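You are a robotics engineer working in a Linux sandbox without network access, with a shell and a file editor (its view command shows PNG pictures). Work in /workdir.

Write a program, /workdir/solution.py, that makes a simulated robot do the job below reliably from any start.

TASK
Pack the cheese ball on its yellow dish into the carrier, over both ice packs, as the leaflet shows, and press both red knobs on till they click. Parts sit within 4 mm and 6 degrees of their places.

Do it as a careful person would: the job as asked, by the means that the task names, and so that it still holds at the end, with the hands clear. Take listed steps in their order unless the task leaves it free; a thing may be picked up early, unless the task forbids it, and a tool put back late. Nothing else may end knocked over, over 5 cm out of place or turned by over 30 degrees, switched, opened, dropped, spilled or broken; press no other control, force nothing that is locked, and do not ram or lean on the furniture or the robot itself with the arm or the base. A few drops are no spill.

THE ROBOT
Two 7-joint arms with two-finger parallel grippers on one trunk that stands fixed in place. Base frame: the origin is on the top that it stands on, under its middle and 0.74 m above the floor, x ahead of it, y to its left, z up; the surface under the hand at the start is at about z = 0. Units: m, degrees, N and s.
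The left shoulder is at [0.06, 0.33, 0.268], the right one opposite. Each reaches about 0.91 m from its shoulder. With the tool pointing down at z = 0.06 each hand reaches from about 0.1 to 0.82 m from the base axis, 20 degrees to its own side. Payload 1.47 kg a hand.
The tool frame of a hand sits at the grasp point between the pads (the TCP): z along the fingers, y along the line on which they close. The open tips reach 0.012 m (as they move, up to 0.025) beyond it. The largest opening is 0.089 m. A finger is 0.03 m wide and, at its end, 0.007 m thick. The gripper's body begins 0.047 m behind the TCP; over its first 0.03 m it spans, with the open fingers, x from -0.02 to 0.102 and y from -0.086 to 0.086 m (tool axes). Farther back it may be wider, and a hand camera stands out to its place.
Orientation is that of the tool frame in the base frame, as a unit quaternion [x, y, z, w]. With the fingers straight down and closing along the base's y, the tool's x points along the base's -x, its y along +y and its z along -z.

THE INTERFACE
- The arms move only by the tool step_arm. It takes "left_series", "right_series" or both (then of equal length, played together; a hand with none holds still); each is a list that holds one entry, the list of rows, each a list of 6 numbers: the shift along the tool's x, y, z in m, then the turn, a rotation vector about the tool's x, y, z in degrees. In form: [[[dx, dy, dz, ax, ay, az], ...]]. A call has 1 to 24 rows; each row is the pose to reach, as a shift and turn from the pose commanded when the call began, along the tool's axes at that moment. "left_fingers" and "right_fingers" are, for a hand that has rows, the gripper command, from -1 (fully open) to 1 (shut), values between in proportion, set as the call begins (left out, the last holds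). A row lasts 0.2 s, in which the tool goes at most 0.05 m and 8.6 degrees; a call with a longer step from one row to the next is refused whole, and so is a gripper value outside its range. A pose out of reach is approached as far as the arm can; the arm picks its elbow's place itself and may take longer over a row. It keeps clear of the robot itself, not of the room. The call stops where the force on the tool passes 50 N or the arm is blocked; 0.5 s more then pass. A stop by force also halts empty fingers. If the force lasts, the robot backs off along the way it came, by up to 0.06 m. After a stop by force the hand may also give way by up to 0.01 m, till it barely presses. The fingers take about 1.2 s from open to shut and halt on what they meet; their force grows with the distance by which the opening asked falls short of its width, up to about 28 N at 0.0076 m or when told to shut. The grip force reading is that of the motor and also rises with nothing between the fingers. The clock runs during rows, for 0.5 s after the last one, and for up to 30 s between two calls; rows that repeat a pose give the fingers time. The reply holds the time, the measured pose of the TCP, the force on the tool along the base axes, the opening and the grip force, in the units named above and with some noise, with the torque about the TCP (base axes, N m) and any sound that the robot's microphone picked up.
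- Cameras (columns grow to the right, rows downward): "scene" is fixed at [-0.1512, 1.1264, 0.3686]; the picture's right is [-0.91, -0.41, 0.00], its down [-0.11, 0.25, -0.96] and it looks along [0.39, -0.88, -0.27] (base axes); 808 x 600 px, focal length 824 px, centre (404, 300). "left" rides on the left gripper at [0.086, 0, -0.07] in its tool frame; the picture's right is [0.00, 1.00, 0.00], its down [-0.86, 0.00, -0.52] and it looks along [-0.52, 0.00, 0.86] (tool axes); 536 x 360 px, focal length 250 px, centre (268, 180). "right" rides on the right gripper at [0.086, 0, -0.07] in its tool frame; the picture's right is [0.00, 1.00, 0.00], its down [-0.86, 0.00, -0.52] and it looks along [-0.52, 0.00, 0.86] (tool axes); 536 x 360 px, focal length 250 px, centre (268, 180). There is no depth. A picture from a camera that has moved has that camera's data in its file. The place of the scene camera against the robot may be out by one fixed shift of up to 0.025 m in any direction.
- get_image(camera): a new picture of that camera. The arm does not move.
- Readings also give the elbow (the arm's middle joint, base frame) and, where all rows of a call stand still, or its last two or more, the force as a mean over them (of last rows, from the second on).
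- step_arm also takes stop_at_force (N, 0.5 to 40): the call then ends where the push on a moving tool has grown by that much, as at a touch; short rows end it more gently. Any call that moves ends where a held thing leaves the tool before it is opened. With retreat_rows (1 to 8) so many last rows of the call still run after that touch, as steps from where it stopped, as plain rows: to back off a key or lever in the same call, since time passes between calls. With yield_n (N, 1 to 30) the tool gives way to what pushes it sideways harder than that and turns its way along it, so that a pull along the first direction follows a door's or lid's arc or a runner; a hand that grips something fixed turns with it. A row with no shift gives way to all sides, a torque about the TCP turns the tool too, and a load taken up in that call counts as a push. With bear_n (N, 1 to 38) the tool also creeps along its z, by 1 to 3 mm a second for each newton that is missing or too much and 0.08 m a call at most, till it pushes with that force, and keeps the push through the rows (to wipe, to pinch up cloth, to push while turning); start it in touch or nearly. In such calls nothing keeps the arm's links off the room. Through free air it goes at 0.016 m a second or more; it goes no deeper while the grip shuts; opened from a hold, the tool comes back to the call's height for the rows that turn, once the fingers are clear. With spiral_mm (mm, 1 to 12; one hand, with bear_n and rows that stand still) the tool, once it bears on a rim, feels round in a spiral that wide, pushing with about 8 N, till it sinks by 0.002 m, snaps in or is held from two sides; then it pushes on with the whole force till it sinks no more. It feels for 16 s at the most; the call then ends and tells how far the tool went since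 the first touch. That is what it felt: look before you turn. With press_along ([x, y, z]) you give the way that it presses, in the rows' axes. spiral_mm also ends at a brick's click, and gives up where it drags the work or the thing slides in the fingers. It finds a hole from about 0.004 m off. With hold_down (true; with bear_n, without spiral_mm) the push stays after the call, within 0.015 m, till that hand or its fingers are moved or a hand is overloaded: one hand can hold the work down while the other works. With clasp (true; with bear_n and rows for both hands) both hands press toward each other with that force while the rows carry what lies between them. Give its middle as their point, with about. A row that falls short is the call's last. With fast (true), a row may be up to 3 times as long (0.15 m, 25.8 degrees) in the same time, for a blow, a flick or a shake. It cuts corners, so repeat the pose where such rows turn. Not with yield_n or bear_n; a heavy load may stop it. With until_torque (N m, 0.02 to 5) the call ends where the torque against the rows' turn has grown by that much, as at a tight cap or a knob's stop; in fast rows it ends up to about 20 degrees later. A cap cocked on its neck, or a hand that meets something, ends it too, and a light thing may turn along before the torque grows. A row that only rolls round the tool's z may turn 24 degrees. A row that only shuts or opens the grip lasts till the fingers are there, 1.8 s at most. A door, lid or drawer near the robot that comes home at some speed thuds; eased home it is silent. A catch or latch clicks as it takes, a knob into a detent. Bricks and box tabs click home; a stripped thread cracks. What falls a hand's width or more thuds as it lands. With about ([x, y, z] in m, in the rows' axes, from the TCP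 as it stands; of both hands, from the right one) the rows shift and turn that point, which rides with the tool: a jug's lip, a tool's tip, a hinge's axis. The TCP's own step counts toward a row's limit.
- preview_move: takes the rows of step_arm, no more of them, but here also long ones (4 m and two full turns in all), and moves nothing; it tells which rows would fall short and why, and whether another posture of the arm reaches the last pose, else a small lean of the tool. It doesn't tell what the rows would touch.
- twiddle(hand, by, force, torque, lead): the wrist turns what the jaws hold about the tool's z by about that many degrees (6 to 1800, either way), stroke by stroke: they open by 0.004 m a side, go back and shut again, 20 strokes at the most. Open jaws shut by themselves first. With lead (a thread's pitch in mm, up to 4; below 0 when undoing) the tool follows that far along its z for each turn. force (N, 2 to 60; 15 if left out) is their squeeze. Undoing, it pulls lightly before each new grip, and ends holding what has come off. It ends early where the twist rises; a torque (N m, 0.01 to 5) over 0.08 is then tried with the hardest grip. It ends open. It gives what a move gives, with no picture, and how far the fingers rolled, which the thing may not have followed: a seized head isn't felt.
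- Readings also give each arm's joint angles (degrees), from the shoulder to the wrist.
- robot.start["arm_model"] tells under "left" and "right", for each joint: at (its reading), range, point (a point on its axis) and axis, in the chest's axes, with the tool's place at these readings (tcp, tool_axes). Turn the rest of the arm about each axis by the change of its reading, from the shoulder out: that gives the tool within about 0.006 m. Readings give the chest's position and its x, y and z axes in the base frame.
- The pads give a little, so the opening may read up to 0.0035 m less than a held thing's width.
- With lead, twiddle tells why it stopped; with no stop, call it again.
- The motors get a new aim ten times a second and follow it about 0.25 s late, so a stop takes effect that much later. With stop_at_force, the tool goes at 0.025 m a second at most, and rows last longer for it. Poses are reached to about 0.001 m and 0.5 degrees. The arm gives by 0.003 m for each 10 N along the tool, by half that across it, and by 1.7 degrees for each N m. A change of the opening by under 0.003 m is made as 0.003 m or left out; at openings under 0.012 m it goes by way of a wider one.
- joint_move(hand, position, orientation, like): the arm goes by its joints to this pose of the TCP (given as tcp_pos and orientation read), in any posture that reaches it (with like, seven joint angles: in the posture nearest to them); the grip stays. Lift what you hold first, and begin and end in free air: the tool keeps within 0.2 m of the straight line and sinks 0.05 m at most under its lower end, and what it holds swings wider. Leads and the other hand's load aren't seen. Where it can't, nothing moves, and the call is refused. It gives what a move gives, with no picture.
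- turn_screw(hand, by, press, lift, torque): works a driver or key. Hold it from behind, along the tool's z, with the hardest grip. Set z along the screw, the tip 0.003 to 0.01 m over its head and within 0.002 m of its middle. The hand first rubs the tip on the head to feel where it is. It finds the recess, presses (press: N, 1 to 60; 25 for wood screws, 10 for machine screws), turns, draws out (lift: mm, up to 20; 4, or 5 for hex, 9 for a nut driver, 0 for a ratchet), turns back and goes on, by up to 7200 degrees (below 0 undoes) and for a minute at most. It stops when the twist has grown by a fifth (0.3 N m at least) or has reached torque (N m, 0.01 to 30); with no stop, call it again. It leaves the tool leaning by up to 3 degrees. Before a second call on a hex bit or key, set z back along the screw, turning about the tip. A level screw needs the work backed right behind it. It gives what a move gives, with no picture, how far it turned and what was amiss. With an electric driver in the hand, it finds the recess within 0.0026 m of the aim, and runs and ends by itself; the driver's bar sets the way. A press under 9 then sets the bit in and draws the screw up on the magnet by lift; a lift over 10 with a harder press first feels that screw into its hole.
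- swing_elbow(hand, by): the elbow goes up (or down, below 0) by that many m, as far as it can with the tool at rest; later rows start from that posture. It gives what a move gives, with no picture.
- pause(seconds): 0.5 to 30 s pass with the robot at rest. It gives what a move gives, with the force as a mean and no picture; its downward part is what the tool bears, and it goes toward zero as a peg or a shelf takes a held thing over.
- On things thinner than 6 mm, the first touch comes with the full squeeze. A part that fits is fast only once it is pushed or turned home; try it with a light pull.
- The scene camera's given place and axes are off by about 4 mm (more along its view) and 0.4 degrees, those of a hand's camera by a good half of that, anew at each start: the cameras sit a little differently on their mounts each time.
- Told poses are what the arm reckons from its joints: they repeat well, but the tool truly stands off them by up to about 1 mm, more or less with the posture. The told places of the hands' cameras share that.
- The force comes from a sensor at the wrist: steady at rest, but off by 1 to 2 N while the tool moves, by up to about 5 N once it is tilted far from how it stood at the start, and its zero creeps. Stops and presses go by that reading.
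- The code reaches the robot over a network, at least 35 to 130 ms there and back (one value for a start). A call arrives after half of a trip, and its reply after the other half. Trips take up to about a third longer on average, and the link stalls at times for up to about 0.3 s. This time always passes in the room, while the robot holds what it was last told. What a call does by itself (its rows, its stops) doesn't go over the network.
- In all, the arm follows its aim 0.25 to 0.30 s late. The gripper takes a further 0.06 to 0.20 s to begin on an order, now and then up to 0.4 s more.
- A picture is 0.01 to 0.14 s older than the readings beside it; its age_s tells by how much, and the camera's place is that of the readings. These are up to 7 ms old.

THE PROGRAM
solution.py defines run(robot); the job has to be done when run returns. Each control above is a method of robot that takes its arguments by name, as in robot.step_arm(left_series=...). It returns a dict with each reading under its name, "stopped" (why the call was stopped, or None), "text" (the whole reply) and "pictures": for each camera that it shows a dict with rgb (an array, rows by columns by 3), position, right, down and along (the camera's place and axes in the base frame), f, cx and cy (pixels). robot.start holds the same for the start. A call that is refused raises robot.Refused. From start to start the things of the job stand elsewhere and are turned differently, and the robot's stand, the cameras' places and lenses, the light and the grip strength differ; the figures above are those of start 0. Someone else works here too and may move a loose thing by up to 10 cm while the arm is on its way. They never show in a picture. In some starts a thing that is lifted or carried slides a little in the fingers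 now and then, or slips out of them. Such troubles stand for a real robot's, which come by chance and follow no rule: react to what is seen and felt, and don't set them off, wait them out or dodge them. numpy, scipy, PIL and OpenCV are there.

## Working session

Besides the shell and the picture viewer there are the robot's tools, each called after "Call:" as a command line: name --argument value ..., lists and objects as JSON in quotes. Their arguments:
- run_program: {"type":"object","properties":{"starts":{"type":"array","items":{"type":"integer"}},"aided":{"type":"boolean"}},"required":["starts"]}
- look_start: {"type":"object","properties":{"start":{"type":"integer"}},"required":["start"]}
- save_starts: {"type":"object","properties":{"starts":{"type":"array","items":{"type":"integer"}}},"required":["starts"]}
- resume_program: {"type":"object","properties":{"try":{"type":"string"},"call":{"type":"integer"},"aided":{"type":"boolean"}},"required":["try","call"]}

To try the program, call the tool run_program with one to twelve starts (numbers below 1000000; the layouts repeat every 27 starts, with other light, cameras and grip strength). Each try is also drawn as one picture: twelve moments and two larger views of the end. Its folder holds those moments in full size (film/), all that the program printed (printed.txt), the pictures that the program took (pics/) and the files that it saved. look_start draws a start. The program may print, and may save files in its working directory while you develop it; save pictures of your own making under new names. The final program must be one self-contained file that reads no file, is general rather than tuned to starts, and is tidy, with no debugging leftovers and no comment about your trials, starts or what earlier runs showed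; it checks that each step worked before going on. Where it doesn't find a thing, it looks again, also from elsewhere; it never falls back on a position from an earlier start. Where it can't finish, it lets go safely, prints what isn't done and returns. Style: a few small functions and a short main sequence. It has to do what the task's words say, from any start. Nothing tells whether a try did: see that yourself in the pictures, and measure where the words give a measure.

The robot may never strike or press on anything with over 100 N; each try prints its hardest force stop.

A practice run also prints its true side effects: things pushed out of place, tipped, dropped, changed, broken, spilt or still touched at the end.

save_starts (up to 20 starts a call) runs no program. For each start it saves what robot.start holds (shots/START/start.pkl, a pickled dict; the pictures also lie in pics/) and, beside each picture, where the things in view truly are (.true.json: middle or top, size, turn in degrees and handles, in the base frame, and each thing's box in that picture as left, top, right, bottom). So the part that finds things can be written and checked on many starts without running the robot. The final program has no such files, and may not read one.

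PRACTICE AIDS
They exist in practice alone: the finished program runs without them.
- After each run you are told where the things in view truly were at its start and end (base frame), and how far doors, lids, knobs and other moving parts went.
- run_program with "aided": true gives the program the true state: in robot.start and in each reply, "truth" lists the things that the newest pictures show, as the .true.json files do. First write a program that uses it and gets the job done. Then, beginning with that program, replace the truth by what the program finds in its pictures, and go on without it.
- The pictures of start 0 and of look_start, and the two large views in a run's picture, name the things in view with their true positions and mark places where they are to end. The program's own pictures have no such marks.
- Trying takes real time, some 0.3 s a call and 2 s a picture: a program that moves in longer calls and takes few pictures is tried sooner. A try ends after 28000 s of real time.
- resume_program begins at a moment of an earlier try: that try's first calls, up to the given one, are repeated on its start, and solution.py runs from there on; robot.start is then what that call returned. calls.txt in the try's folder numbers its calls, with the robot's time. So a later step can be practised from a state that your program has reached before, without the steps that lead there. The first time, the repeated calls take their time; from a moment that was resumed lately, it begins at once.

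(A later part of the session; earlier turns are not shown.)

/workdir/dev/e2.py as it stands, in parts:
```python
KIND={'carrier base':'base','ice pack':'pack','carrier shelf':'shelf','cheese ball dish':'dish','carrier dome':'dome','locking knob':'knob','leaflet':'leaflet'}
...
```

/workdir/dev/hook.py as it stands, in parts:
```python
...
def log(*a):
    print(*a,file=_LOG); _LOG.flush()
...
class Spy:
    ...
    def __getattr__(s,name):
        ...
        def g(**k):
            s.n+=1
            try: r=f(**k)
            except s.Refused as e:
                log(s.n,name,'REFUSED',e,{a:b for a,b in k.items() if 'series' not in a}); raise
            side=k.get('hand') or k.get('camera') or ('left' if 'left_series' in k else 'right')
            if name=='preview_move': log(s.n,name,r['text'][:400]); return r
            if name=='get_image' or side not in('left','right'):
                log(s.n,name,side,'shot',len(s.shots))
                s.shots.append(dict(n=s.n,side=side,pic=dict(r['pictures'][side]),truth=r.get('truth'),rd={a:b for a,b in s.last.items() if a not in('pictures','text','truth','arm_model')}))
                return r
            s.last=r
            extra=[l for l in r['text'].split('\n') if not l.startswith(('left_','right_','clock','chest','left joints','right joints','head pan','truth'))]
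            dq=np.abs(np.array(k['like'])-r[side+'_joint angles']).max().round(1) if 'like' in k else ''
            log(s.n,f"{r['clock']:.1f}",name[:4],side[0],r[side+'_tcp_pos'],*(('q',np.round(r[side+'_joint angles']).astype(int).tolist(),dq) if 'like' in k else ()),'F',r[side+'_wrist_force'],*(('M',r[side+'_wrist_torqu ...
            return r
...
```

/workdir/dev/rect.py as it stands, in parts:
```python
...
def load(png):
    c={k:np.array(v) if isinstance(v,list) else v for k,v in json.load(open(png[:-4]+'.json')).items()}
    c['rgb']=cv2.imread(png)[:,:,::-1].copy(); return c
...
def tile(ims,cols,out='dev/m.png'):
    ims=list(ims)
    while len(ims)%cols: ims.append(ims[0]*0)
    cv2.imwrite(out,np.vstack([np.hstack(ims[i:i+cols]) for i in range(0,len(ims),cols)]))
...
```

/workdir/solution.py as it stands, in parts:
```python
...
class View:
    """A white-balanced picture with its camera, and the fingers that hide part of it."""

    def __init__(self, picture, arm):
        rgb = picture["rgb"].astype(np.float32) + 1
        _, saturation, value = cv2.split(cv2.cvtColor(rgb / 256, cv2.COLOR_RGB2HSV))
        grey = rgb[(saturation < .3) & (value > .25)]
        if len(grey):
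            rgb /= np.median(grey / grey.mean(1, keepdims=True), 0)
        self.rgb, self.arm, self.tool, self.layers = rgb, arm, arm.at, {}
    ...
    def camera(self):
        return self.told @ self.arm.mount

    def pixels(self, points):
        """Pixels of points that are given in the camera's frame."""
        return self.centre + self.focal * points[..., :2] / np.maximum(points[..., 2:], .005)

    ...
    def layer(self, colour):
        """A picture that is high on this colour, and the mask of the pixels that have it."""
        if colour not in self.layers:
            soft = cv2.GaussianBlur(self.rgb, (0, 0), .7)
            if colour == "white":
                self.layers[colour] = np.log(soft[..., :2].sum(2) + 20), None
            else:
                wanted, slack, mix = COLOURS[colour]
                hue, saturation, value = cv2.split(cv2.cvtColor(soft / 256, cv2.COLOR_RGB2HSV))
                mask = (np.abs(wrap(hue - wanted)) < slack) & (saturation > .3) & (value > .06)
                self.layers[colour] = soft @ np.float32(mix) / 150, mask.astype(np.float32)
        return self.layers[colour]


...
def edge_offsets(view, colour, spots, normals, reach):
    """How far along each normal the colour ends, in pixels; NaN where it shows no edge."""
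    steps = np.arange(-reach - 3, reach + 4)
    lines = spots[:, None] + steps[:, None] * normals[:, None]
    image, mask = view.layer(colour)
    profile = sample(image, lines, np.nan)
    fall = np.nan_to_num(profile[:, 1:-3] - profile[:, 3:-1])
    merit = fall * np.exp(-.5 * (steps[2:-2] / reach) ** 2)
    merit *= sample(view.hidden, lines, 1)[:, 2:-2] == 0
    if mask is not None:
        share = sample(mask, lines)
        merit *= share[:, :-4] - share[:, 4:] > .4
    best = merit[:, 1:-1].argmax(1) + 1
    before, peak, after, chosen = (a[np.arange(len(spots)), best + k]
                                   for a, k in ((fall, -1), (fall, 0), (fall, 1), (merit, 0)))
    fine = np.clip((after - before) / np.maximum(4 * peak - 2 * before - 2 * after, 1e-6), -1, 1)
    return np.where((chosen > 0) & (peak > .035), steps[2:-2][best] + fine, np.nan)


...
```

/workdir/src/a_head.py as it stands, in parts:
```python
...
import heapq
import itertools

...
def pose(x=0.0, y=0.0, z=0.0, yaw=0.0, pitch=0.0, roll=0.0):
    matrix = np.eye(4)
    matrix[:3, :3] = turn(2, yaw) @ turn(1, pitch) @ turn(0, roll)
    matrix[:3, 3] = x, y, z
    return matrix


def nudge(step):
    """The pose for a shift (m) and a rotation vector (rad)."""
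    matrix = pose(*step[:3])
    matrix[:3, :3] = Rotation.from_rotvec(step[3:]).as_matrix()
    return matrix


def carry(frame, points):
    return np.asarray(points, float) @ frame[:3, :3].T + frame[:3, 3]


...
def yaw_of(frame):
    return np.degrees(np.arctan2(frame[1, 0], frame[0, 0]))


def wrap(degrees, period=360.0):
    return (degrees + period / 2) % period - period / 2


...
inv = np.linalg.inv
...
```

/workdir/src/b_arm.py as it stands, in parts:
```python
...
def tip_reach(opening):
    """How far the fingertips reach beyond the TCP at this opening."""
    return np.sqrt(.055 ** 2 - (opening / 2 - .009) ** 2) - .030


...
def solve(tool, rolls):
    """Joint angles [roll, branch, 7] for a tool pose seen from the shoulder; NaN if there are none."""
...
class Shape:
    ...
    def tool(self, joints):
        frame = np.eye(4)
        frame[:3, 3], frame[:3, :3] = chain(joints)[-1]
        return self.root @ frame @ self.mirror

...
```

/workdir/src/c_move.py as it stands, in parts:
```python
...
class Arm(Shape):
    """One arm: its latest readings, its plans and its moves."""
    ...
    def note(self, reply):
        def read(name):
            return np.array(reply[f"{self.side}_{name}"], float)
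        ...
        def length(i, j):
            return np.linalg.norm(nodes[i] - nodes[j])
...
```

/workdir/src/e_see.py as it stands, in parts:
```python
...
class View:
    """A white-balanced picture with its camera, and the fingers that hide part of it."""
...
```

Call:
run_program --starts '[18,19,20,21,22,23,24,25,26]' --aided true

```text
start 18: the program ran to its end; ended at 15 s after 13 calls; force stops 0; side effects: none; picture: runs/009_start18/film.png
truly, at the start (base frame, m): carrier base middle [0.409, -0.094, 0.031], turned -80.0 degrees; ice pack middle [0.199, -0.026, 0.011], turned 141.0 degrees; ice pack middle [0.074, 0.143, 0.011], turned -5.0 degrees; carrier shelf middle [0.413, -0.434, 0.018], turned -169.0 degrees; cheese ball dish middle [0.187, -0.478, 0.047], turned 133.0 degrees; carrier dome middle [0.413, 0.293, 0.068], turned -87.0 degrees; locking knob middle [0.227, -0.18, 0.011], turned 172.0 degrees; locking knob middle [0.251, -0.246, 0.011], turned -136.0 degrees; leaflet middle [0.636, -0.104, 0.133], turned -90.0 degrees
truly, at the end (base frame, m): carrier base middle [0.409, -0.094, 0.031], turned -80.0 degrees; ice pack middle [0.199, -0.026, 0.011], turned 141.0 degrees; ice pack middle [0.074, 0.143, 0.011], turned -5.0 degrees; carrier shelf middle [0.413, -0.434, 0.018], turned -169.0 degrees; cheese ball dish middle [0.187, -0.478, 0.047], turned 133.0 degrees; carrier dome middle [0.413, 0.293, 0.068], turned -87.0 degrees; locking knob middle [0.227, -0.18, 0.011], turned 172.0 degrees; locking knob middle [0.251, -0.246, 0.011], turned -136.0 degrees

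start 19: the program ran to its end; ended at 17 s after 14 calls; force stops 0; side effects: none; picture: runs/009_start19/film.png
truly, at the start (base frame, m): carrier base middle [0.409, -0.089, 0.031], turned -84.0 degrees; ice pack middle [0.241, 0.122, 0.011], turned -83.0 degrees; ice pack middle [0.099, 0.169, 0.011], turned 46.0 degrees; carrier shelf middle [0.38, -0.442, 0.018], turned 173.0 degrees; cheese ball dish middle [0.137, -0.128, 0.047], turned 26.0 degrees; carrier dome middle [0.467, 0.301, 0.068], turned -164.0 degrees; locking knob middle [0.419, -0.571, 0.011], turned 27.0 degrees; leaflet middle [0.634, -0.125, 0.133], turned -91.0 degrees
truly, at the end (base frame, m): carrier base middle [0.409, -0.089, 0.031], turned -84.0 degrees; ice pack middle [0.241, 0.122, 0.011], turned -83.0 degrees; ice pack middle [0.099, 0.169, 0.011], turned 46.0 degrees; carrier shelf middle [0.38, -0.442, 0.018], turned 173.0 degrees; cheese ball dish middle [0.137, -0.128, 0.047], turned 26.0 degrees; carrier dome middle [0.467, 0.301, 0.068], turned -164.0 degrees; locking knob middle [0.185, -0.327, 0.011], turned -77.0 degrees; locking knob middle [0.419, -0.571, 0.011], turned 27.0 degrees

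start 20: the program ran to its end; ended at 14 s after 12 calls; force stops 0; side effects: none; picture: runs/009_start20/film.png
truly, at the start (base frame, m): carrier base middle [0.402, -0.002, 0.031], turned -91.0 degrees; ice pack middle [0.131, 0.113, 0.011], turned 84.0 degrees; ice pack middle [0.171, 0.317, 0.011], turned -73.0 degrees; carrier shelf middle [0.469, -0.429, 0.018], turned -165.0 degrees; cheese ball dish middle [0.193, -0.07, 0.047], turned 16.0 degrees; carrier dome middle [0.392, 0.356, 0.068], turned 108.0 degrees; locking knob middle [0.221, -0.447, 0.011], turned 90.0 degrees; locking knob middle [0.126, -0.227, 0.011], turned 123.0 degrees; leaflet middle [0.605, -0.05, 0.133], turned -89.0 degrees
truly, at the end (base frame, m): carrier base middle [0.402, -0.002, 0.031], turned -91.0 degrees; ice pack middle [0.131, 0.113, 0.011], turned 84.0 degrees; ice pack middle [0.171, 0.317, 0.011], turned -73.0 degrees; carrier shelf middle [0.469, -0.429, 0.018], turned -165.0 degrees; cheese ball dish middle [0.193, -0.07, 0.047], turned 16.0 degrees; carrier dome middle [0.392, 0.356, 0.068], turned 108.0 degrees; locking knob middle [0.221, -0.447, 0.011], turned 90.0 degrees; locking knob middle [0.126, -0.227, 0.011], turned 123.0 degrees

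start 21: the program ran to its end; ended at 16 s after 14 calls; force stops 0; side effects: none; picture: runs/009_start21/film.png
truly, at the start (base frame, m): carrier base middle [0.418, -0.205, 0.031], turned -92.0 degrees; ice pack middle [0.24, -0.235, 0.011], turned -66.0 degrees; ice pack middle [0.131, 0.146, 0.011], turned 75.0 degrees; carrier shelf middle [0.532, -0.571, 0.018], turned 1.0 degrees; cheese ball dish middle [0.301, -0.476, 0.047], turned 69.0 degrees; carrier dome middle [0.395, 0.193, 0.068], turned -92.0 degrees; locking knob middle [0.081, -0.504, 0.011], turned -48.0 degrees; locking knob middle [0.301, -0.641, 0.011], turned -12.0 degrees; leaflet middle [0.633, -0.19, 0.133], turned -91.0 degrees
truly, at the end (base frame, m): carrier base middle [0.418, -0.205, 0.031], turned -92.0 degrees; ice pack middle [0.24, -0.235, 0.011], turned -66.0 degrees; ice pack middle [0.131, 0.146, 0.011], turned 75.0 degrees; carrier shelf middle [0.532, -0.571, 0.018], turned 1.0 degrees; cheese ball dish middle [0.301, -0.476, 0.047], turned 69.0 degrees; carrier dome middle [0.395, 0.193, 0.068], turned -92.0 degrees; locking knob middle [0.081, -0.504, 0.011], turned -48.0 degrees; locking knob middle [0.301, -0.641, 0.011], turned -12.0 degrees

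start 22: the program ran to its end; ended at 14 s after 12 calls; force stops 0; side effects: none; picture: runs/009_start22/film.png
truly, at the start (base frame, m): carrier base middle [0.31, 0.058, 0.031], turned -179.0 degrees; ice pack middle [0.203, 0.282, 0.011], turned 148.0 degrees; ice pack middle [0.156, 0.523, 0.011], turned 40.0 degrees; carrier shelf middle [0.446, -0.253, 0.018], turned -22.0 degrees; carrier dome middle [0.473, 0.503, 0.068], turned 49.0 degrees; locking knob middle [0.234, -0.27, 0.011], turned 177.0 degrees; locking knob middle [0.317, -0.083, 0.011], turned 66.0 degrees; leaflet middle [0.602, 0.095, 0.133], turned -90.0 degrees
truly, at the end (base frame, m): carrier base middle [0.31, 0.058, 0.031], turned -179.0 degrees; ice pack middle [0.203, 0.282, 0.011], turned 148.0 degrees; ice pack middle [0.156, 0.523, 0.011], turned 40.0 degrees; carrier shelf middle [0.446, -0.253, 0.018], turned -22.0 degrees; cheese ball dish middle [0.111, -0.15, 0.047], turned 105.0 degrees; carrier dome middle [0.473, 0.503, 0.068], turned 49.0 degrees; locking knob middle [0.234, -0.27, 0.011], turned 177.0 degrees; locking knob middle [0.317, -0.083, 0.011], turned 66.0 degrees

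start 23: the program ran to its end; ended at 16 s after 13 calls; force stops 0; side effects: none; picture: runs/009_start23/film.png
truly, at the start (base frame, m): carrier base middle [0.402, 0.169, 0.031], turned 84.0 degrees; ice pack middle [0.208, 0.202, 0.011], turned -51.0 degrees; ice pack middle [0.243, 0.474, 0.011], turned 174.0 degrees; carrier shelf middle [0.446, -0.273, 0.018], turned -100.0 degrees; cheese ball dish middle [0.203, -0.132, 0.047], turned 157.0 degrees; carrier dome middle [0.529, 0.517, 0.068], turned 20.0 degrees; locking knob middle [0.169, -0.311, 0.011], turned -104.0 degrees; locking knob middle [0.211, -0.017, 0.011], turned 121.0 degrees; leaflet middle [0.637, 0.136, 0.133], turned -90.0 degrees
truly, at the end (base frame, m): carrier base middle [0.402, 0.169, 0.031], turned 84.0 degrees; ice pack middle [0.208, 0.202, 0.011], turned -51.0 degrees; ice pack middle [0.243, 0.474, 0.011], turned 174.0 degrees; carrier shelf middle [0.446, -0.273, 0.018], turned -100.0 degrees; cheese ball dish middle [0.203, -0.132, 0.047], turned 157.0 degrees; carrier dome middle [0.529, 0.517, 0.068], turned 20.0 degrees; locking knob middle [0.169, -0.311, 0.011], turned -104.0 degrees; locking knob middle [0.211, -0.017, 0.011], turned 121.0 degrees

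start 24: the program ran to its end; ended at 14 s after 12 calls; force stops 0; side effects: none; picture: runs/009_start24/film.png
truly, at the start (base frame, m): carrier base middle [0.37, 0.053, 0.031], turned -94.0 degrees; ice pack middle [0.147, 0.041, 0.011], turned -99.0 degrees; ice pack middle [0.223, 0.386, 0.011], turned -23.0 degrees; carrier shelf middle [0.516, -0.344, 0.018], turned 118.0 degrees; cheese ball dish middle [0.272, -0.319, 0.047], turned -90.0 degrees; carrier dome middle [0.42, 0.384, 0.068], turned -88.0 degrees; locking knob middle [0.497, -0.088, 0.011], turned -82.0 degrees; leaflet middle [0.637, 0.099, 0.133], turned -87.0 degrees
truly, at the end (base frame, m): carrier base middle [0.37, 0.053, 0.031], turned -94.0 degrees; ice pack middle [0.147, 0.041, 0.011], turned -99.0 degrees; ice pack middle [0.223, 0.386, 0.011], turned -23.0 degrees; carrier shelf middle [0.516, -0.344, 0.018], turned 118.0 degrees; cheese ball dish middle [0.272, -0.319, 0.047], turned -90.0 degrees; carrier dome middle [0.42, 0.384, 0.068], turned -88.0 degrees; locking knob middle [0.497, -0.088, 0.011], turned -82.0 degrees; locking knob middle [0.143, -0.231, 0.011], turned 39.0 degrees

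start 25: the program ran to its end; ended at 16 s after 14 calls; force stops 0; side effects: none; picture: runs/009_start25/film.png
truly, at the start (base frame, m): carrier base middle [0.416, -0.081, 0.031], turned -96.0 degrees; ice pack middle [0.183, -0.138, 0.011], turned 155.0 degrees; ice pack middle [0.07, 0.18, 0.011], turned 61.0 degrees; carrier shelf middle [0.584, -0.486, 0.018], turned -123.0 degrees; cheese ball dish middle [0.226, -0.368, 0.047], turned 175.0 degrees; carrier dome middle [0.385, 0.295, 0.068], turned -63.0 degrees; locking knob middle [0.353, -0.504, 0.011], turned -50.0 degrees; locking knob middle [0.304, -0.555, 0.011], turned 5.0 degrees; leaflet middle [0.645, -0.082, 0.133], turned -90.0 degrees
truly, at the end (base frame, m): carrier base middle [0.416, -0.081, 0.031], turned -96.0 degrees; ice pack middle [0.183, -0.138, 0.011], turned 155.0 degrees; ice pack middle [0.07, 0.18, 0.011], turned 61.0 degrees; carrier shelf middle [0.584, -0.486, 0.018], turned -123.0 degrees; cheese ball dish middle [0.226, -0.368, 0.047], turned 175.0 degrees; carrier dome middle [0.385, 0.295, 0.068], turned -63.0 degrees; locking knob middle [0.353, -0.504, 0.011], turned -50.0 degrees; locking knob middle [0.304, -0.555, 0.011], turned 5.0 degrees
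truly, parts that move: microwave time dial turns from 0 (shut) to 330 (open) degrees: 0 at the start, 0 to 0 on the way, 0 at the end

start 26: the program ran to its end; ended at 15 s after 13 calls; force stops 0; side effects: none; picture: runs/009_start26/film.png
truly, at the start (base frame, m): carrier base middle [0.41, -0.197, 0.031], turned -83.0 degrees; ice pack middle [0.222, -0.064, 0.011], turned -74.0 degrees; ice pack middle [0.157, 0.154, 0.011], turned -23.0 degrees; carrier shelf middle [0.482, -0.544, 0.018], turned -106.0 degrees; cheese ball dish middle [0.235, -0.483, 0.047], turned 28.0 degrees; carrier dome middle [0.478, 0.162, 0.068], turned 176.0 degrees; locking knob middle [0.271, -0.752, 0.011], turned -159.0 degrees; leaflet middle [0.636, -0.204, 0.133], turned -90.0 degrees
truly, at the end (base frame, m): carrier base middle [0.41, -0.197, 0.031], turned -83.0 degrees; ice pack middle [0.222, -0.064, 0.011], turned -74.0 degrees; ice pack middle [0.157, 0.154, 0.011], turned -23.0 degrees; carrier shelf middle [0.482, -0.544, 0.018], turned -106.0 degrees; cheese ball dish middle [0.235, -0.483, 0.047], turned 28.0 degrees; carrier dome middle [0.478, 0.162, 0.068], turned 176.0 degrees; locking knob middle [0.172, -0.274, 0.011], turned 46.0 degrees; locking knob middle [0.271, -0.752, 0.011], turned -159.0 degrees
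```

```bash
cd /workdir && mkdir -p dev/sv && for s in $(seq 0 26); do cp runs/00[789]_start$s/shots.pkl dev/sv/$s.pkl; done; cat > dev/sv.py <<'E'
import sys,pickle,json,numpy as np,cv2
sys.path.insert(0,'dev'); from truth import KIND
from rect import tile
def src(*names): 
    import glob
    return ''.join(open(f).read() for f in sorted(glob.glob('src/*.py')) if not names or f[4] in names)
exec(src(*'abcdef'))
np.set_printoptions(precision=3,suppress=True,linewidth=200)
class FA:
    def __init__(s,rd,side):
        s.side=side; s.mount=np.eye(4); Arm.note(s,rd)
def mkview(sh): return View(sh['pic'],FA(sh['rd'],sh['side']))
def survey(s):
    S=pickle.load(open(f'dev/sv/{s}.pkl','rb')); th={}
    for t in [t for sh in S for t in sh['truth']]+[t for c in('scene','left','right') for t in json.load(open(f'shots/{s}/pics/000_{c}.true.json'))['things']]:
        if t['name'] in KIND: th[(t['name'],tuple(t['centre']))]=t
    return [mkview(sh) for sh in S],[(KIND[t['name']],t['centre'][0],t['centre'][1],t['yaw']) for t in th.values()]
E
python - <<'E'
exec(open('dev/sv.py').read())
ims=[]
for s in (2,10,16):
    V,_=survey(s); ims+=[np.clip(V[i].rgb[...,::-1],0,255).astype(np.uint8) for i in (0,1,3)]
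tile(ims,3)
E
```

```text
(no output)
```

View /workdir/dev/m.png

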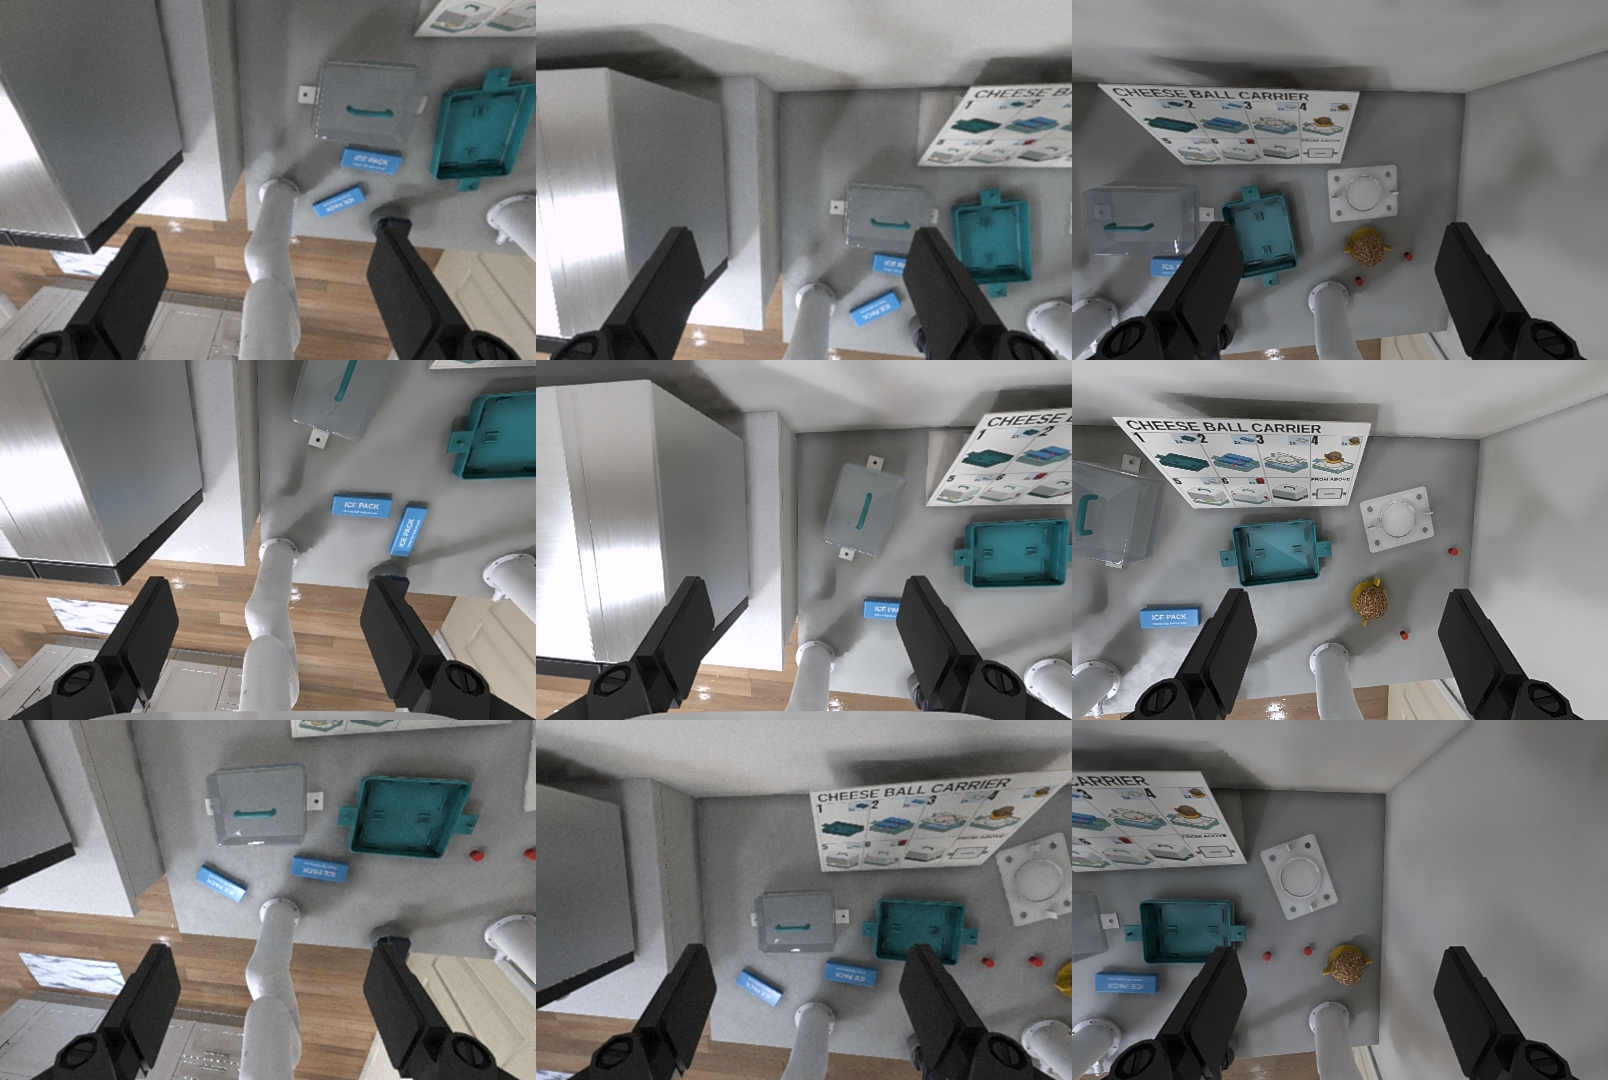

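```bash
cd /workdir && cp -r src src_v0 && cat > src/d_parts.py <<'E'


# ---------------------------------------------------------------- the parts

def ring(radius, z, x=0.0, y=0.0, count=24):
    angle = np.linspace(0, 2 * np.pi, count, endpoint=False)
    return np.c_[x + radius * np.cos(angle), y + radius * np.sin(angle), np.full(count, z)]


def slab(half_x, half_y, corner, *heights):
    """Level rectangles with rounded corners, one at each height."""
    return np.vstack([ring(corner, z, sx * (half_x - corner), sy * (half_y - corner), 20)
                      for z in heights for sx in (1, -1) for sy in (1, -1)])


def orb(radius, x, z):
    return np.vstack([ring(radius * np.cos(a), z + radius * np.sin(a), x, count=20)
                      for a in np.linspace(-1.4, 1.4, 11)])


def block(xs, ys, zs):
    return np.array(list(itertools.product(xs, ys, zs)), float)


def piece(colour, *corners):
    return [(colour, np.vstack(corners))]


def pair(colour, *corners):
    """A piece and its twin half a turn away."""
    return [(colour, np.vstack(corners) * (s, s, 1)) for s in (1, -1)]


def box(xs, ys, zs):
    """A box between these bounds as (pose, half sizes)."""
    low, high = np.transpose([xs, ys, zs])
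    return pose(*(low + high) / 2), (high - low) / 2


def upright(half_x, half_y, top, bottom=0.0):
    return box((-half_x, half_x), (-half_y, half_y), (bottom, top))


@dataclass(eq=False)
class Kind:
    """What a part is like. Its frame lies under its middle, with x along its length."""
    name: str
    pieces: list            # convex pieces whose outlines can be seen: (colour, corners)
    level: float            # height at which the outline of its first piece is looked for
    boxes: list             # what to keep clear of
    count: int = 1
    pinches: tuple = ()     # places for the fingertips: (x, height)
    width: float = 0.0      # between the fingers
    ajar: float = 0.0       # the opening with which it is approached
    lift: float = .06       # how far it goes straight up or down
    period: int = 180       # the turn after which it looks the same


BASE = Kind("base",
            piece("teal", slab(.110, .085, .014, .0405, .0057), slab(.106, .080, .010, 0))
            + pair("teal", block((.108, .1487), (-.0217, .0217), (.035, .0405)))
            + pair("teal", ring(.0042, .04, .133), ring(.0042, .0587, .133), ring(.002, .061, .133)),
            .03, [upright(.110, .085, .041), upright(.149, .022, .041, .034), upright(.138, .005, .061, .04)])
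PACK = Kind("ice pack",
            piece("blue", slab(.0748, .0262, .0054, .0022, .019), slab(.0726, .024, .003, 0, .0212)),
            .012, [upright(.075, .0265, .022)], 2, ((0, .009), (-.015, .009), (.015, .009)), .053, .075)
SHELF = Kind("shelf",
             piece("white", slab(.1047, .0796, .010, .004))
             + pair("hole", ring(.0086, .004, .078, .052)) + pair("hole", ring(.0086, .004, .078, -.052))
             + pair("cover", block((.08, .1), (-.003, .003), (.004, .036))),
             .004, [upright(.105, .080, .012), upright(.100, .003, .036)], 1, ((-.087, .012),), .006, .035)
DISH = Kind("dish",
            piece("yellow", ring(.0568, .0117, count=48), ring(.0568, .0139, count=48))
            + pair("yellow", block((.0555, .0733), (-.0027, .0027), [.051]), block([.0728], (-.0027, .0027), [.024]),
                   block([.051], (-.0027, .0027), [.008])) + piece("cover", orb(.044, 0, .051)),
            .02, [upright(.057, .040, .014), upright(.040, .057, .014), upright(.038, .038, .095),
                  upright(.074, .003, .051)], 1, ((-.066, .024),), .006, .035)
DOME = Kind("dome",
            piece("teal", orb(.006, -.032, .1274), orb(.006, .032, .1274))
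            + pair("teal", orb(.006, .032, .1274), orb(.006, .040, .119))
            + pair("teal", orb(.006, .040, .119), ring(.006, .100, .040))
            + pair("white", block((.110, .149), (-.0203, .0203), [.004])) + pair("hole", ring(.0051, .004, .133)),
            .122, [upright(.104, .080, .100), upright(.110, .085, .030), upright(.149, .020, .005),
                   upright(.046, .006, .137)], 1, ((0, .116),), .013, .045, .11)
KNOB = Kind("knob",
            piece("red", ring(.0117, .0178), ring(.0117, .0208), ring(.0105, .022))
            + piece("red", ring(.0102, 0), ring(.0102, .018)),
            .012, [upright(.012, .012, .022)], 2, ((0, .007),), .024, .05, .045, 20)
LEAFLET = Kind("leaflet",
               piece("white", block([-.096], (-.21, .21), [0]), block([.096], (-.21, .21), [.265])),
               0.0, [(pose(z=.133, pitch=36), np.array([.004, .215, .165]))], period=360)
KINDS = (LEAFLET, BASE, PACK, SHELF, DISH, DOME, KNOB)


@dataclass(eq=False)
class Part:
    """A part and its pose: in the room, or in the tool's frame while it is held."""
    kind: Kind
    frame: np.ndarray
    held: bool = False

    def boxes(self):
        return [(self.frame @ frame, half) for frame, half in self.kind.boxes]
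E
cat > src/e_see.py <<'E'


# ---------------------------------------------------------------- seeing

# For each colour: the mix of R, G and B that shows its edges, its hue and how far that may be off.
COLOURS = {"teal": ((-1, .5, .5), 186, 11), "blue": ((-1, 0, 1), 209, 11),
           "red": ((1, -.5, -.5), 3, 10), "yellow": ((.5, .5, -1), 44, 7)}
# How far a pose may be expected to be off: shifts in m, then turns in rad.
CAMERA_SPREAD = np.array([.002, .002, .002, .004, .004, .004])
ON_TABLE = np.array([.03, .03, .0003, .001, .001, .3])
CELL = .004
GRID = np.moveaxis(np.mgrid[-.1:.8:CELL, -.9:.9:CELL, 0:1], 0, -1)[:, :, 0]


def finger_blocks(opening):
    side, tip = opening / 2, tip_reach(opening)
    finger = [*block((-.0165, .0165), (side - .002, side + .010), [tip + .002]),
              *block((-.0165, .0165), (side - .002, side + .016), [tip - .055])]
    knuckle = block((-.021, .021), (side - .008, side + .04), (tip - .048, -.065))
    return [np.array(corners) * (1, s, 1) for corners in (finger, knuckle) for s in (1, -1)]


def sample(image, pixels, border=0):
    x, y = np.float32(pixels[..., 0]), np.float32(pixels[..., 1])
    return cv2.remap(image, x, y, cv2.INTER_LINEAR, borderValue=border)


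class View:
    """A white-balanced picture with its camera, and the fingers that hide part of it."""

    def __init__(self, picture, arm):
        rgb = picture["rgb"].astype(np.float32) + 1
        _, saturation, value = cv2.split(cv2.cvtColor(rgb / 256, cv2.COLOR_RGB2HSV))
        grey = rgb[(saturation < .3) & (value > .25)]
        if len(grey):
            rgb /= np.median(grey / grey.mean(1, keepdims=True), 0)
        self.rgb, self.tool, self.layers = cv2.GaussianBlur(rgb, (0, 0), .7), arm.at, {}
        self.focal, self.centre = picture["f"], np.array([picture["cx"], picture["cy"]]) - .5
        self.camera = pose(*picture["position"])
        axes = np.transpose([picture["right"], picture["down"], picture["along"]])
        self.camera[:3, :3] = Rotation.from_matrix(axes).as_matrix()
        self.hidden = np.zeros(rgb.shape[:2], np.uint8)
        self.hide(finger_blocks(arm.opening), arm.at)

    def pixels(self, points):
        """Pixels of points that are given in the camera's frame."""
        return self.centre + self.focal * points[..., :2] / np.maximum(points[..., 2:], .005)

    def hide(self, blocks, frame):
        for corners in blocks:
            hull = cv2.convexHull(self.pixels(carry(inv(self.camera) @ frame, corners)).astype(np.int32))
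            cv2.fillConvexPoly(self.hidden, hull, 1)
            cv2.polylines(self.hidden, [hull], True, 1, 5)

    def layer(self, colour):
        """A picture that is high on this colour, and the mask of the pixels that have it."""
        if colour not in self.layers:
            if colour in COLOURS:
                mix, wanted, slack = COLOURS[colour]
                hue, saturation, value = cv2.split(cv2.cvtColor(self.rgb / 256, cv2.COLOR_RGB2HSV))
                mask = (np.abs(wrap(hue - wanted)) < slack) & (saturation > .3) & (value > .06)
                self.layers[colour] = self.rgb @ np.float32(mix) / 150, mask.astype(np.float32)
            else:
                self.layers[colour] = np.log(self.rgb[..., :2].sum(2) + 20) * (-1 if colour == "hole" else 1), None
        return self.layers[colour]

    def slopes_on(self, colour, height):
        """A colour's gradient over a level plane, with all clear edges made equally strong."""
        image, mask = self.layer(colour)
        spots = self.pixels(carry(inv(self.camera), GRID + (0, 0, height)))
        flat = sample(image if mask is None else mask, spots, np.nan)
        flat[sample(self.hidden, spots, 1) > 0] = np.nan
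        slopes = np.nan_to_num(np.gradient(flat))
        return slopes / (np.hypot(*slopes) + (.04 if mask is None else .2))


def outline(view, pieces, placed):
    """Visible points on a model's outline: (colour, points, pixels, normals) for each piece."""
    hulls = []
    for colour, corners in pieces:
        corners = carry(placed, corners)
        spots = view.pixels(corners)
        order = cv2.convexHull(spots.astype(np.float32), returnPoints=False).ravel()
        sides = np.roll(spots[order], -1, 0) - spots[order]
        lengths = np.linalg.norm(sides, axis=1) + 1e-9
        normals = np.c_[sides[:, 1], -sides[:, 0]] / lengths[:, None]
        if corners[:, 2].min() > .02 and len(order) > 2:
            hulls.append((colour, corners[order], np.sum(spots[order] * normals, 1), lengths, normals))
    for hull in hulls:
        colour, corners, _, lengths, normals = hull
        along = np.interp(np.arange(1, lengths.sum(), 2.5), np.r_[0, lengths.cumsum()], np.arange(len(lengths) + 1))
        side, share = along.astype(int), (along % 1)[:, None]
        points = corners[side] * (1 - share) + np.roll(corners, -1, 0)[side] * share
        spots, normals = view.pixels(points), normals[side]
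        seen = np.all((spots > 3) & (spots < np.array(view.hidden.shape[::-1]) - 4), 1) & (colour != "cover")
        seen[seen] = view.hidden[spots[seen, 1].astype(int), spots[seen, 0].astype(int)] == 0
        for other in hulls:
            if other is not hull and other[0] in (colour, "cover"):
                outside = ((spots + 2 * normals) @ other[4].T - other[2]).max(1)
                seen &= outside > (3 if other[0] == "cover" else 0)
        if seen.any():
            yield colour, points[seen], spots[seen], normals[seen]


def edge_offsets(view, colour, spots, normals, reach):
    """How far along each normal the colour ends, in pixels; NaN where it shows no edge."""
    steps = np.arange(-reach - 3, reach + 4)
    lines = spots[:, None] + steps[:, None] * normals[:, None]
    image, mask = view.layer(colour)
    profile = sample(image, lines, np.nan)
    fall = np.nan_to_num(profile[:, 1:-3] - profile[:, 3:-1])
    merit = fall * np.exp(-.5 * (steps[2:-2] / reach) ** 2) * (sample(view.hidden, lines, 1)[:, 2:-2] == 0)
    if mask is not None:
        share = sample(mask, lines)
        merit *= share[:, :-4] - share[:, 4:] > .4
    best = merit[:, 1:-1].argmax(1) + 1
    before, peak, after, chosen = (a[np.arange(len(spots)), best + k]
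                                   for a, k in ((fall, -1), (fall, 0), (fall, 1), (merit, 0)))
    fine = np.clip((after - before) / np.maximum(4 * peak - 2 * before - 2 * after, 1e-6), -1, 1)
    return np.where((chosen > 0) & (peak > .035), steps[2:-2][best] + fine, np.nan)


def edge_equations(view, error, part, change, reach):
    """For points on a part's outline: how far their edges lie off, and how they move with camera and part."""
    room = inv(view.camera @ nudge(error))
    pivot = room @ (view.tool if part.held else part.frame) @ nudge(change)
    for colour, points, spots, normals in outline(view, part.kind.pieces, pivot @ part.frame if part.held else pivot):
        pull = view.focal / points[:, 2:] * np.c_[normals, -np.sum(normals * points[:, :2], 1) / points[:, 2]]
        yield (edge_offsets(view, colour, spots, normals, reach), -np.c_[pull, np.cross(points, pull)],
               np.c_[pull @ pivot[:3, :3], np.cross(points - pivot[:3, 3], pull) @ pivot[:3, :3]])


def fit(views, spreads, reaches=(10, 6, 3, 2)):
    """Moves parts (keys of spreads) till their outlines lie on the edges in the views.

    The cameras' own errors are found along with them. Returns for each part the share and the
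    number of its outline's points that lie on an edge.
    """
    parts = list(spreads)
    spread = np.concatenate([*spreads.values(), *[CAMERA_SPREAD] * len(views)])
    values = np.zeros(len(spread))
    for reach in reaches:
        misses, slopes, owners = [np.zeros(0)], [np.zeros((0, len(values)))], []
        for (i, part), (j, view) in itertools.product(enumerate(parts), enumerate(views, len(parts))):
            for miss, by_camera, by_part in edge_equations(view, values[6 * j:][:6], part, values[6 * i:][:6], reach):
                misses.append(miss)
                slopes.append(np.zeros((len(miss), len(values))))
                slopes[-1][:, 6 * i:6 * i + 6], slopes[-1][:, 6 * j:6 * j + 6] = by_part, by_camera
                owners += [i] * len(miss)
        misses, slopes = np.nan_to_num(np.concatenate(misses), nan=1e4), np.vstack(slopes)
        step = np.zeros(len(values))
        for scale in np.geomspace(reach, max(reach / 5, .6), 5):
            weights = .3 / (1 + ((misses - slopes @ step) / scale) ** 2) ** 2
            step = np.linalg.solve(slopes.T @ (slopes * weights[:, None]) + np.diag(spread ** -2),
                                   slopes.T @ (weights * misses) - values / spread ** 2)
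        values = values + step
    scores = []
    for i, part in enumerate(parts):
        change = nudge(values[6 * i:][:6])
        part.frame = change @ part.frame if part.held else part.frame @ change
        hits = np.abs(misses - slopes @ step)[np.equal(owners, i)] < 1.2
        scores.append((hits.sum() / max(len(hits), 1), hits.sum()))
    return scores


def guesses(views, kind, count):
    """Poses on the table at which the footprint of a part matches the views best."""
    colour = kind.pieces[0][0]
    field = sum(view.slopes_on(colour, kind.level) for view in views)
    bulge = cv2.GaussianBlur(-np.gradient(field[0], axis=0) - np.gradient(field[1], axis=1), (0, 0), 1)
    yaws = {20: [0], 180: range(0, 180, 5), 360: range(-12, 13, 3)}[kind.period]
    half = int(max(np.linalg.norm(corners[:, :2], axis=1).max() for _, corners in kind.pieces) / CELL) + 2
    scores = []
    for yaw in yaws:
        stamp = np.zeros((2 * half + 1,) * 2, np.float32)
        for corners in (corners for name, corners in kind.pieces if name == colour):
            spots = (carry(pose(yaw=yaw), corners)[:, 1::-1] / CELL + half) * 16
            cv2.fillConvexPoly(stamp, cv2.convexHull(spots.astype(np.int32)), 1, shift=4)
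        scores.append(cv2.filter2D(bulge, -1, stamp, borderType=cv2.BORDER_CONSTANT))
    best, turned = np.max(scores, 0), np.argmax(scores, 0)
    peaks = np.argwhere((best == cv2.dilate(best, np.ones((9, 9)))) & (best > 1))
    return [pose(*GRID[i, j, :2], yaw=yaws[turned[i, j]])
            for i, j in sorted(peaks, key=lambda peak: -best[tuple(peak)])[:count]]
E
sed -i 's/^import itertools$/import itertools\nfrom dataclasses import dataclass/' src/a_head.py
cat > dev/t4.py <<'E'
exec(open('dev/sv.py').read())
import time
K={'base':BASE,'pack':PACK,'shelf':SHELF,'dish':DISH,'dome':DOME,'knob':KNOB,'leaflet':LEAFLET}
res={k:dict(true=[],false=[],err=[],rank=[],miss=[]) for k in K}
t0=time.time()
for s in range(27):
    V,th=survey(s)
    for k,kind in K.items():
        if len(sys.argv)>1 and k not in sys.argv[1:]: continue
        tr=[(x,y,yaw+(90 if k=='leaflet' else 0)) for kk,x,y,yaw in th if kk==k]; hit={}
        for r,g in enumerate(guesses(V,kind,6)):
            p=Part(kind,g); (sh,n),=fit(V,{p:ON_TABLE})
            e=[(np.hypot(*(p.frame[:2,3]-t[:2])),0 if k=='knob' else abs(wrap(yaw_of(p.frame)-t[2],180))) for t in tr]; i=int(np.argmin([a[0] for a in e]))
            if e[i][0]<.012 and e[i][1]<8:
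                if i not in hit: hit[i]=1; res[k]['true'].append((round(sh,2),int(n),s)); res[k]['err'].append(e[i]); res[k]['rank'].append(r)
            else: res[k]['false'].append((round(sh,2),int(n),s,round(e[i][0],3),round(e[i][1])))
        res[k]['miss']+=[s for i in range(len(tr)) if i not in hit]
f=lambda L:[tuple(float(x) for x in a) for a in L]
for k,r in res.items():
    if r['true']: print(k,'miss',r['miss'],'rank',np.bincount(r['rank']),'maxerr',np.max(r['err'],0)*[1000,1],'\n  worst true',f(sorted(r['true'])[:4]),'\n  best false',f(sorted(r['false'])[-4:]))
print(time.time()-t0)
E
OMP_NUM_THREADS=1 python dev/t4.py
```

```text
base miss [] rank [27] maxerr [5.701 0.653] 
  worst true [(0.93, 512.0, 11.0), (0.94, 470.0, 2.0), (0.95, 405.0, 4.0), (0.95, 484.0, 6.0)] 
  best false [(0.3, 163.0, 12.0, 0.034, 90.0), (0.31, 171.0, 20.0, 0.035, 90.0), (0.31, 172.0, 20.0, 0.032, 90.0), (0.32, 170.0, 16.0, 0.034, 90.0)]
pack miss [] rank [27 27] maxerr [11.11   4.598] 
  worst true [(0.56, 111.0, 10.0), (0.6, 77.0, 24.0), (0.61, 68.0, 24.0), (0.61, 98.0, 5.0)] 
  best false [(0.35, 76.0, 13.0, 0.073, 83.0), (0.36, 63.0, 15.0, 0.067, 89.0), (0.37, 53.0, 10.0, 0.073, 82.0), (0.41, 59.0, 0.0, 0.067, 89.0)]
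shelf miss [6, 10, 14, 21, 25] rank [13  5  0  2  1  1] maxerr [6.911 0.726] 
  worst true [(0.98, 381.0, 9.0), (0.99, 382.0, 16.0), (1.0, 208.0, 11.0), (1.0, 215.0, 3.0)] 
  best false [(0.53, 205.0, 23.0, 0.352, 10.0), (0.54, 210.0, 7.0, 0.506, 78.0), (0.56, 216.0, 4.0, 0.305, 4.0), (0.56, 222.0, 1.0, 0.32, 54.0)]
dish miss [] rank [27] maxerr [7.554 1.135] 
  worst true [(0.87, 138.0, 15.0), (0.89, 62.0, 8.0), (0.89, 66.0, 26.0), (0.89, 76.0, 11.0)] 
  best false [(0.21, 16.0, 16.0, 0.054, 78.0), (0.38, 38.0, 12.0, 0.002, 69.0), (0.59, 57.0, 13.0, 0.005, 63.0), (0.62, 58.0, 17.0, 0.003, 43.0)]
dome miss [17] rank [22  2  2] maxerr [5.141 0.86 ] 
  worst true [(0.9, 359.0, 2.0), (0.91, 193.0, 9.0), (0.91, 193.0, 22.0), (0.91, 293.0, 13.0)] 
  best false [(0.35, 89.0, 20.0, 0.311, 24.0), (0.35, 146.0, 1.0, 0.419, 5.0), (0.35, 155.0, 17.0, 0.422, 87.0), (0.36, 146.0, 16.0, 0.352, 6.0)]
knob miss [] rank [27 27] maxerr [10.292  0.   ] 
  worst true [(0.78, 36.0, 23.0), (0.82, 28.0, 3.0), (0.84, 64.0, 22.0), (0.85, 17.0, 3.0)] 
  best false [(0.26, 12.0, 26.0, 0.452, 0.0), (0.27, 13.0, 5.0, 0.51, 0.0), (0.27, 13.0, 14.0, 0.398, 0.0), (0.29, 14.0, 10.0, 0.616, 0.0)]
leaflet miss [14, 24] rank [20  3  0  0  1  1] maxerr [6.731 0.59 ] 
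  worst true [(0.53, 293.0, 26.0), (0.53, 304.0, 10.0), (0.54, 289.0, 3.0), (0.54, 306.0, 21.0)] 
  best false [(0.48, 292.0, 16.0, 0.022, 0.0), (0.48, 295.0, 7.0, 0.018, 0.0), (0.51, 330.0, 20.0, 0.025, 0.0), (0.51, 336.0, 2.0, 0.013, 0.0)]
49.120073556900024
```

```bash
cd /workdir && cat >> dev/sv.py <<'E'
def draw(view,parts,sc=1.5,crop=None,gain=1.2):
    im=cv2.resize(np.clip(view.rgb[...,::-1]*gain,0,255).astype(np.uint8),None,fx=sc,fy=sc,interpolation=cv2.INTER_CUBIC)
    for p in parts:
        for col,pts,sp,n in outline(view,p.kind.pieces,inv(view.camera)@(view.tool@p.frame if p.held else p.frame)):
            o=edge_offsets(view,col,sp,n,3)
            for q,e in zip(sp,o): cv2.circle(im,tuple(np.round((q+.5)*sc-.5).astype(int).tolist()),0,(0,255,0) if abs(e)<1.2 else (0,255,255) if abs(e)<9 else (0,0,255),-1 if sc<1.5 else 2)
    if crop is not None:
        p=parts[0]; c=view.pixels(carry(inv(view.camera)@(view.tool@p.frame if p.held else p.frame),(0,0,.01)))*sc
        im=cv2.getRectSubPix(im,crop,tuple(c.tolist()))
    return im
K={'base':BASE,'pack':PACK,'shelf':SHELF,'dish':DISH,'dome':DOME,'knob':KNOB,'leaflet':LEAFLET}
def truthparts(th): return [Part(K[k],pose(x,y,0,yaw+(90 if k=='leaflet' else 0))) for k,x,y,yaw in th]
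E
python - <<'E'
exec(open('dev/sv.py').read())
ims=[]
for s,vs in ((14,(1,3)),(24,(1,3))):
    V,th=survey(s)
    for i in vs: ims.append(draw(V[i],[p for p in truthparts(th) if p.kind is LEAFLET],1.5,(400,300)))
for s in (10,24,5):
    V,th=survey(s)
    for p in truthparts(th):
        if p.kind is PACK: ims.append(draw(V[0],[p],4,(400,300)))
tile(ims[:8],4)
E
```

```text
(no output)
```

View /workdir/dev/m.png

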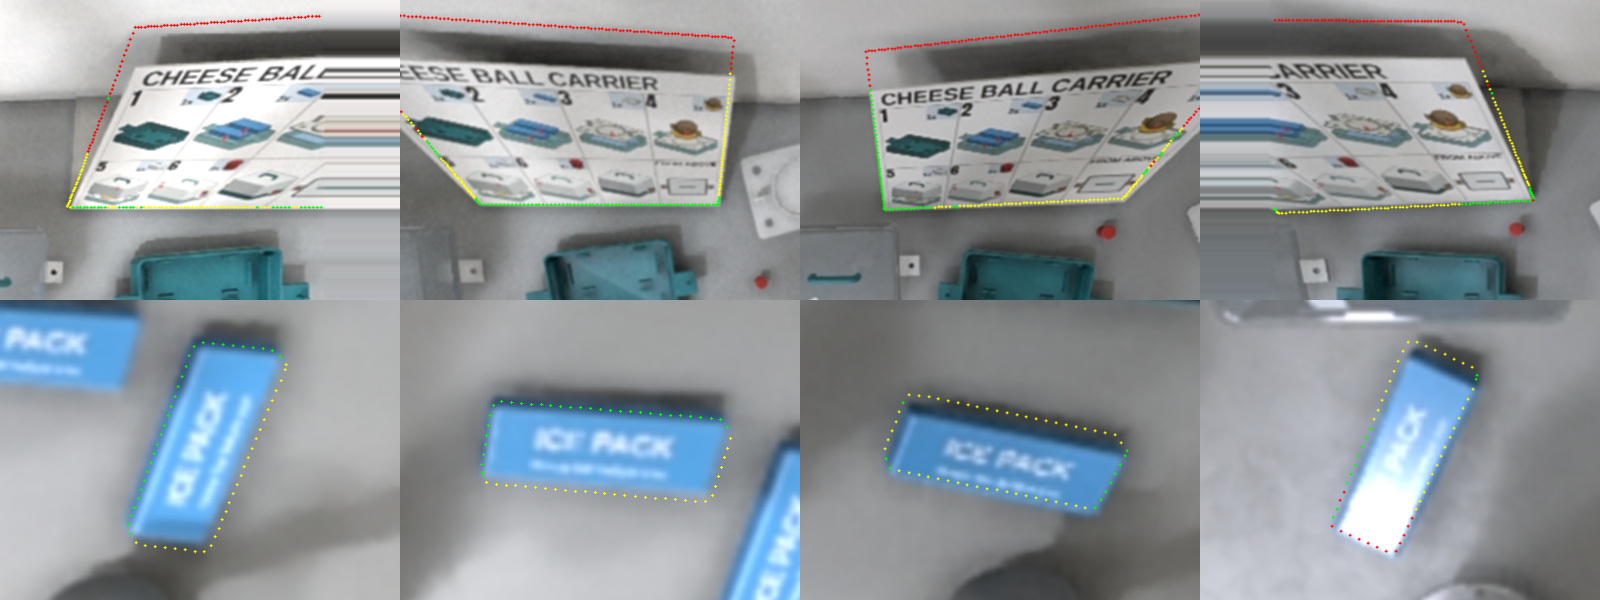

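```bash
cd /workdir && python - <<'E'
exec(open('dev/sv.py').read())
S=pickle.load(open('runs/006_start0/shots.pkl','rb')); ims=[]
for i in (34,38,40):
    v=mkview(S[i]); hue,sat,val=cv2.split(cv2.cvtColor(v.rgb/256,cv2.COLOR_RGB2HSV))
    a=np.clip(v.layer('teal')[0]*150*8,0,255); b=np.clip(v.layer('blue')[0]*150*10+60,0,255)
    m=np.zeros(v.rgb.shape,np.uint8); ok=np.abs(wrap(hue-186))<13
    m[ok&(sat>.12)]=(255,0,0); m[ok&(sat>.2)]=(0,255,0); m[ok&(sat>.3)]=(0,0,255)
    ims+=[cv2.cvtColor(x.astype(np.uint8),cv2.COLOR_GRAY2BGR) for x in(a,b)]+[m]
tile(ims,3)
# leaflet top
from dataclasses import replace
for top,z in((.02,.265),(.03,.265),(.038,.265),(.046,.265),(.055,.265),(.038,.255),(.046,.255)):
    k=replace(LEAFLET,pieces=piece('white',block([-.096],(-.21,.21),[0]),block([top],(-.21,.21),[z]))); r=[]
    for s in range(0,27,3):
        V,th=survey(s); p=[p for p in truthparts(th) if p.kind is LEAFLET][0]; p.kind=k; r.append(fit(V,{p:ON_TABLE})[0][0])
    print(top,z,np.round(r,2))
E
```

```text
0.02 0.265 [0.68 0.65 0.64 0.71 0.73 0.67 0.69 0.66 0.68]
0.03 0.265 [0.64 0.6  0.6  0.66 0.7  0.6  0.59 0.62 0.65]
0.038 0.265 [0.79 0.8  0.77 0.81 0.89 0.82 0.82 0.78 0.79]
0.046 0.265 [0.71 0.72 0.76 0.74 0.69 0.77 0.77 0.72 0.77]
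0.055 0.265 [0.98 0.98 0.89 0.99 0.95 0.99 0.97 0.94 0.99]
0.038 0.255 [0.81 0.84 0.8  0.82 0.89 0.84 0.82 0.81 0.81]
0.046 0.255 [0.72 0.8  0.82 0.78 0.8  0.8  0.79 0.8  0.77]
```

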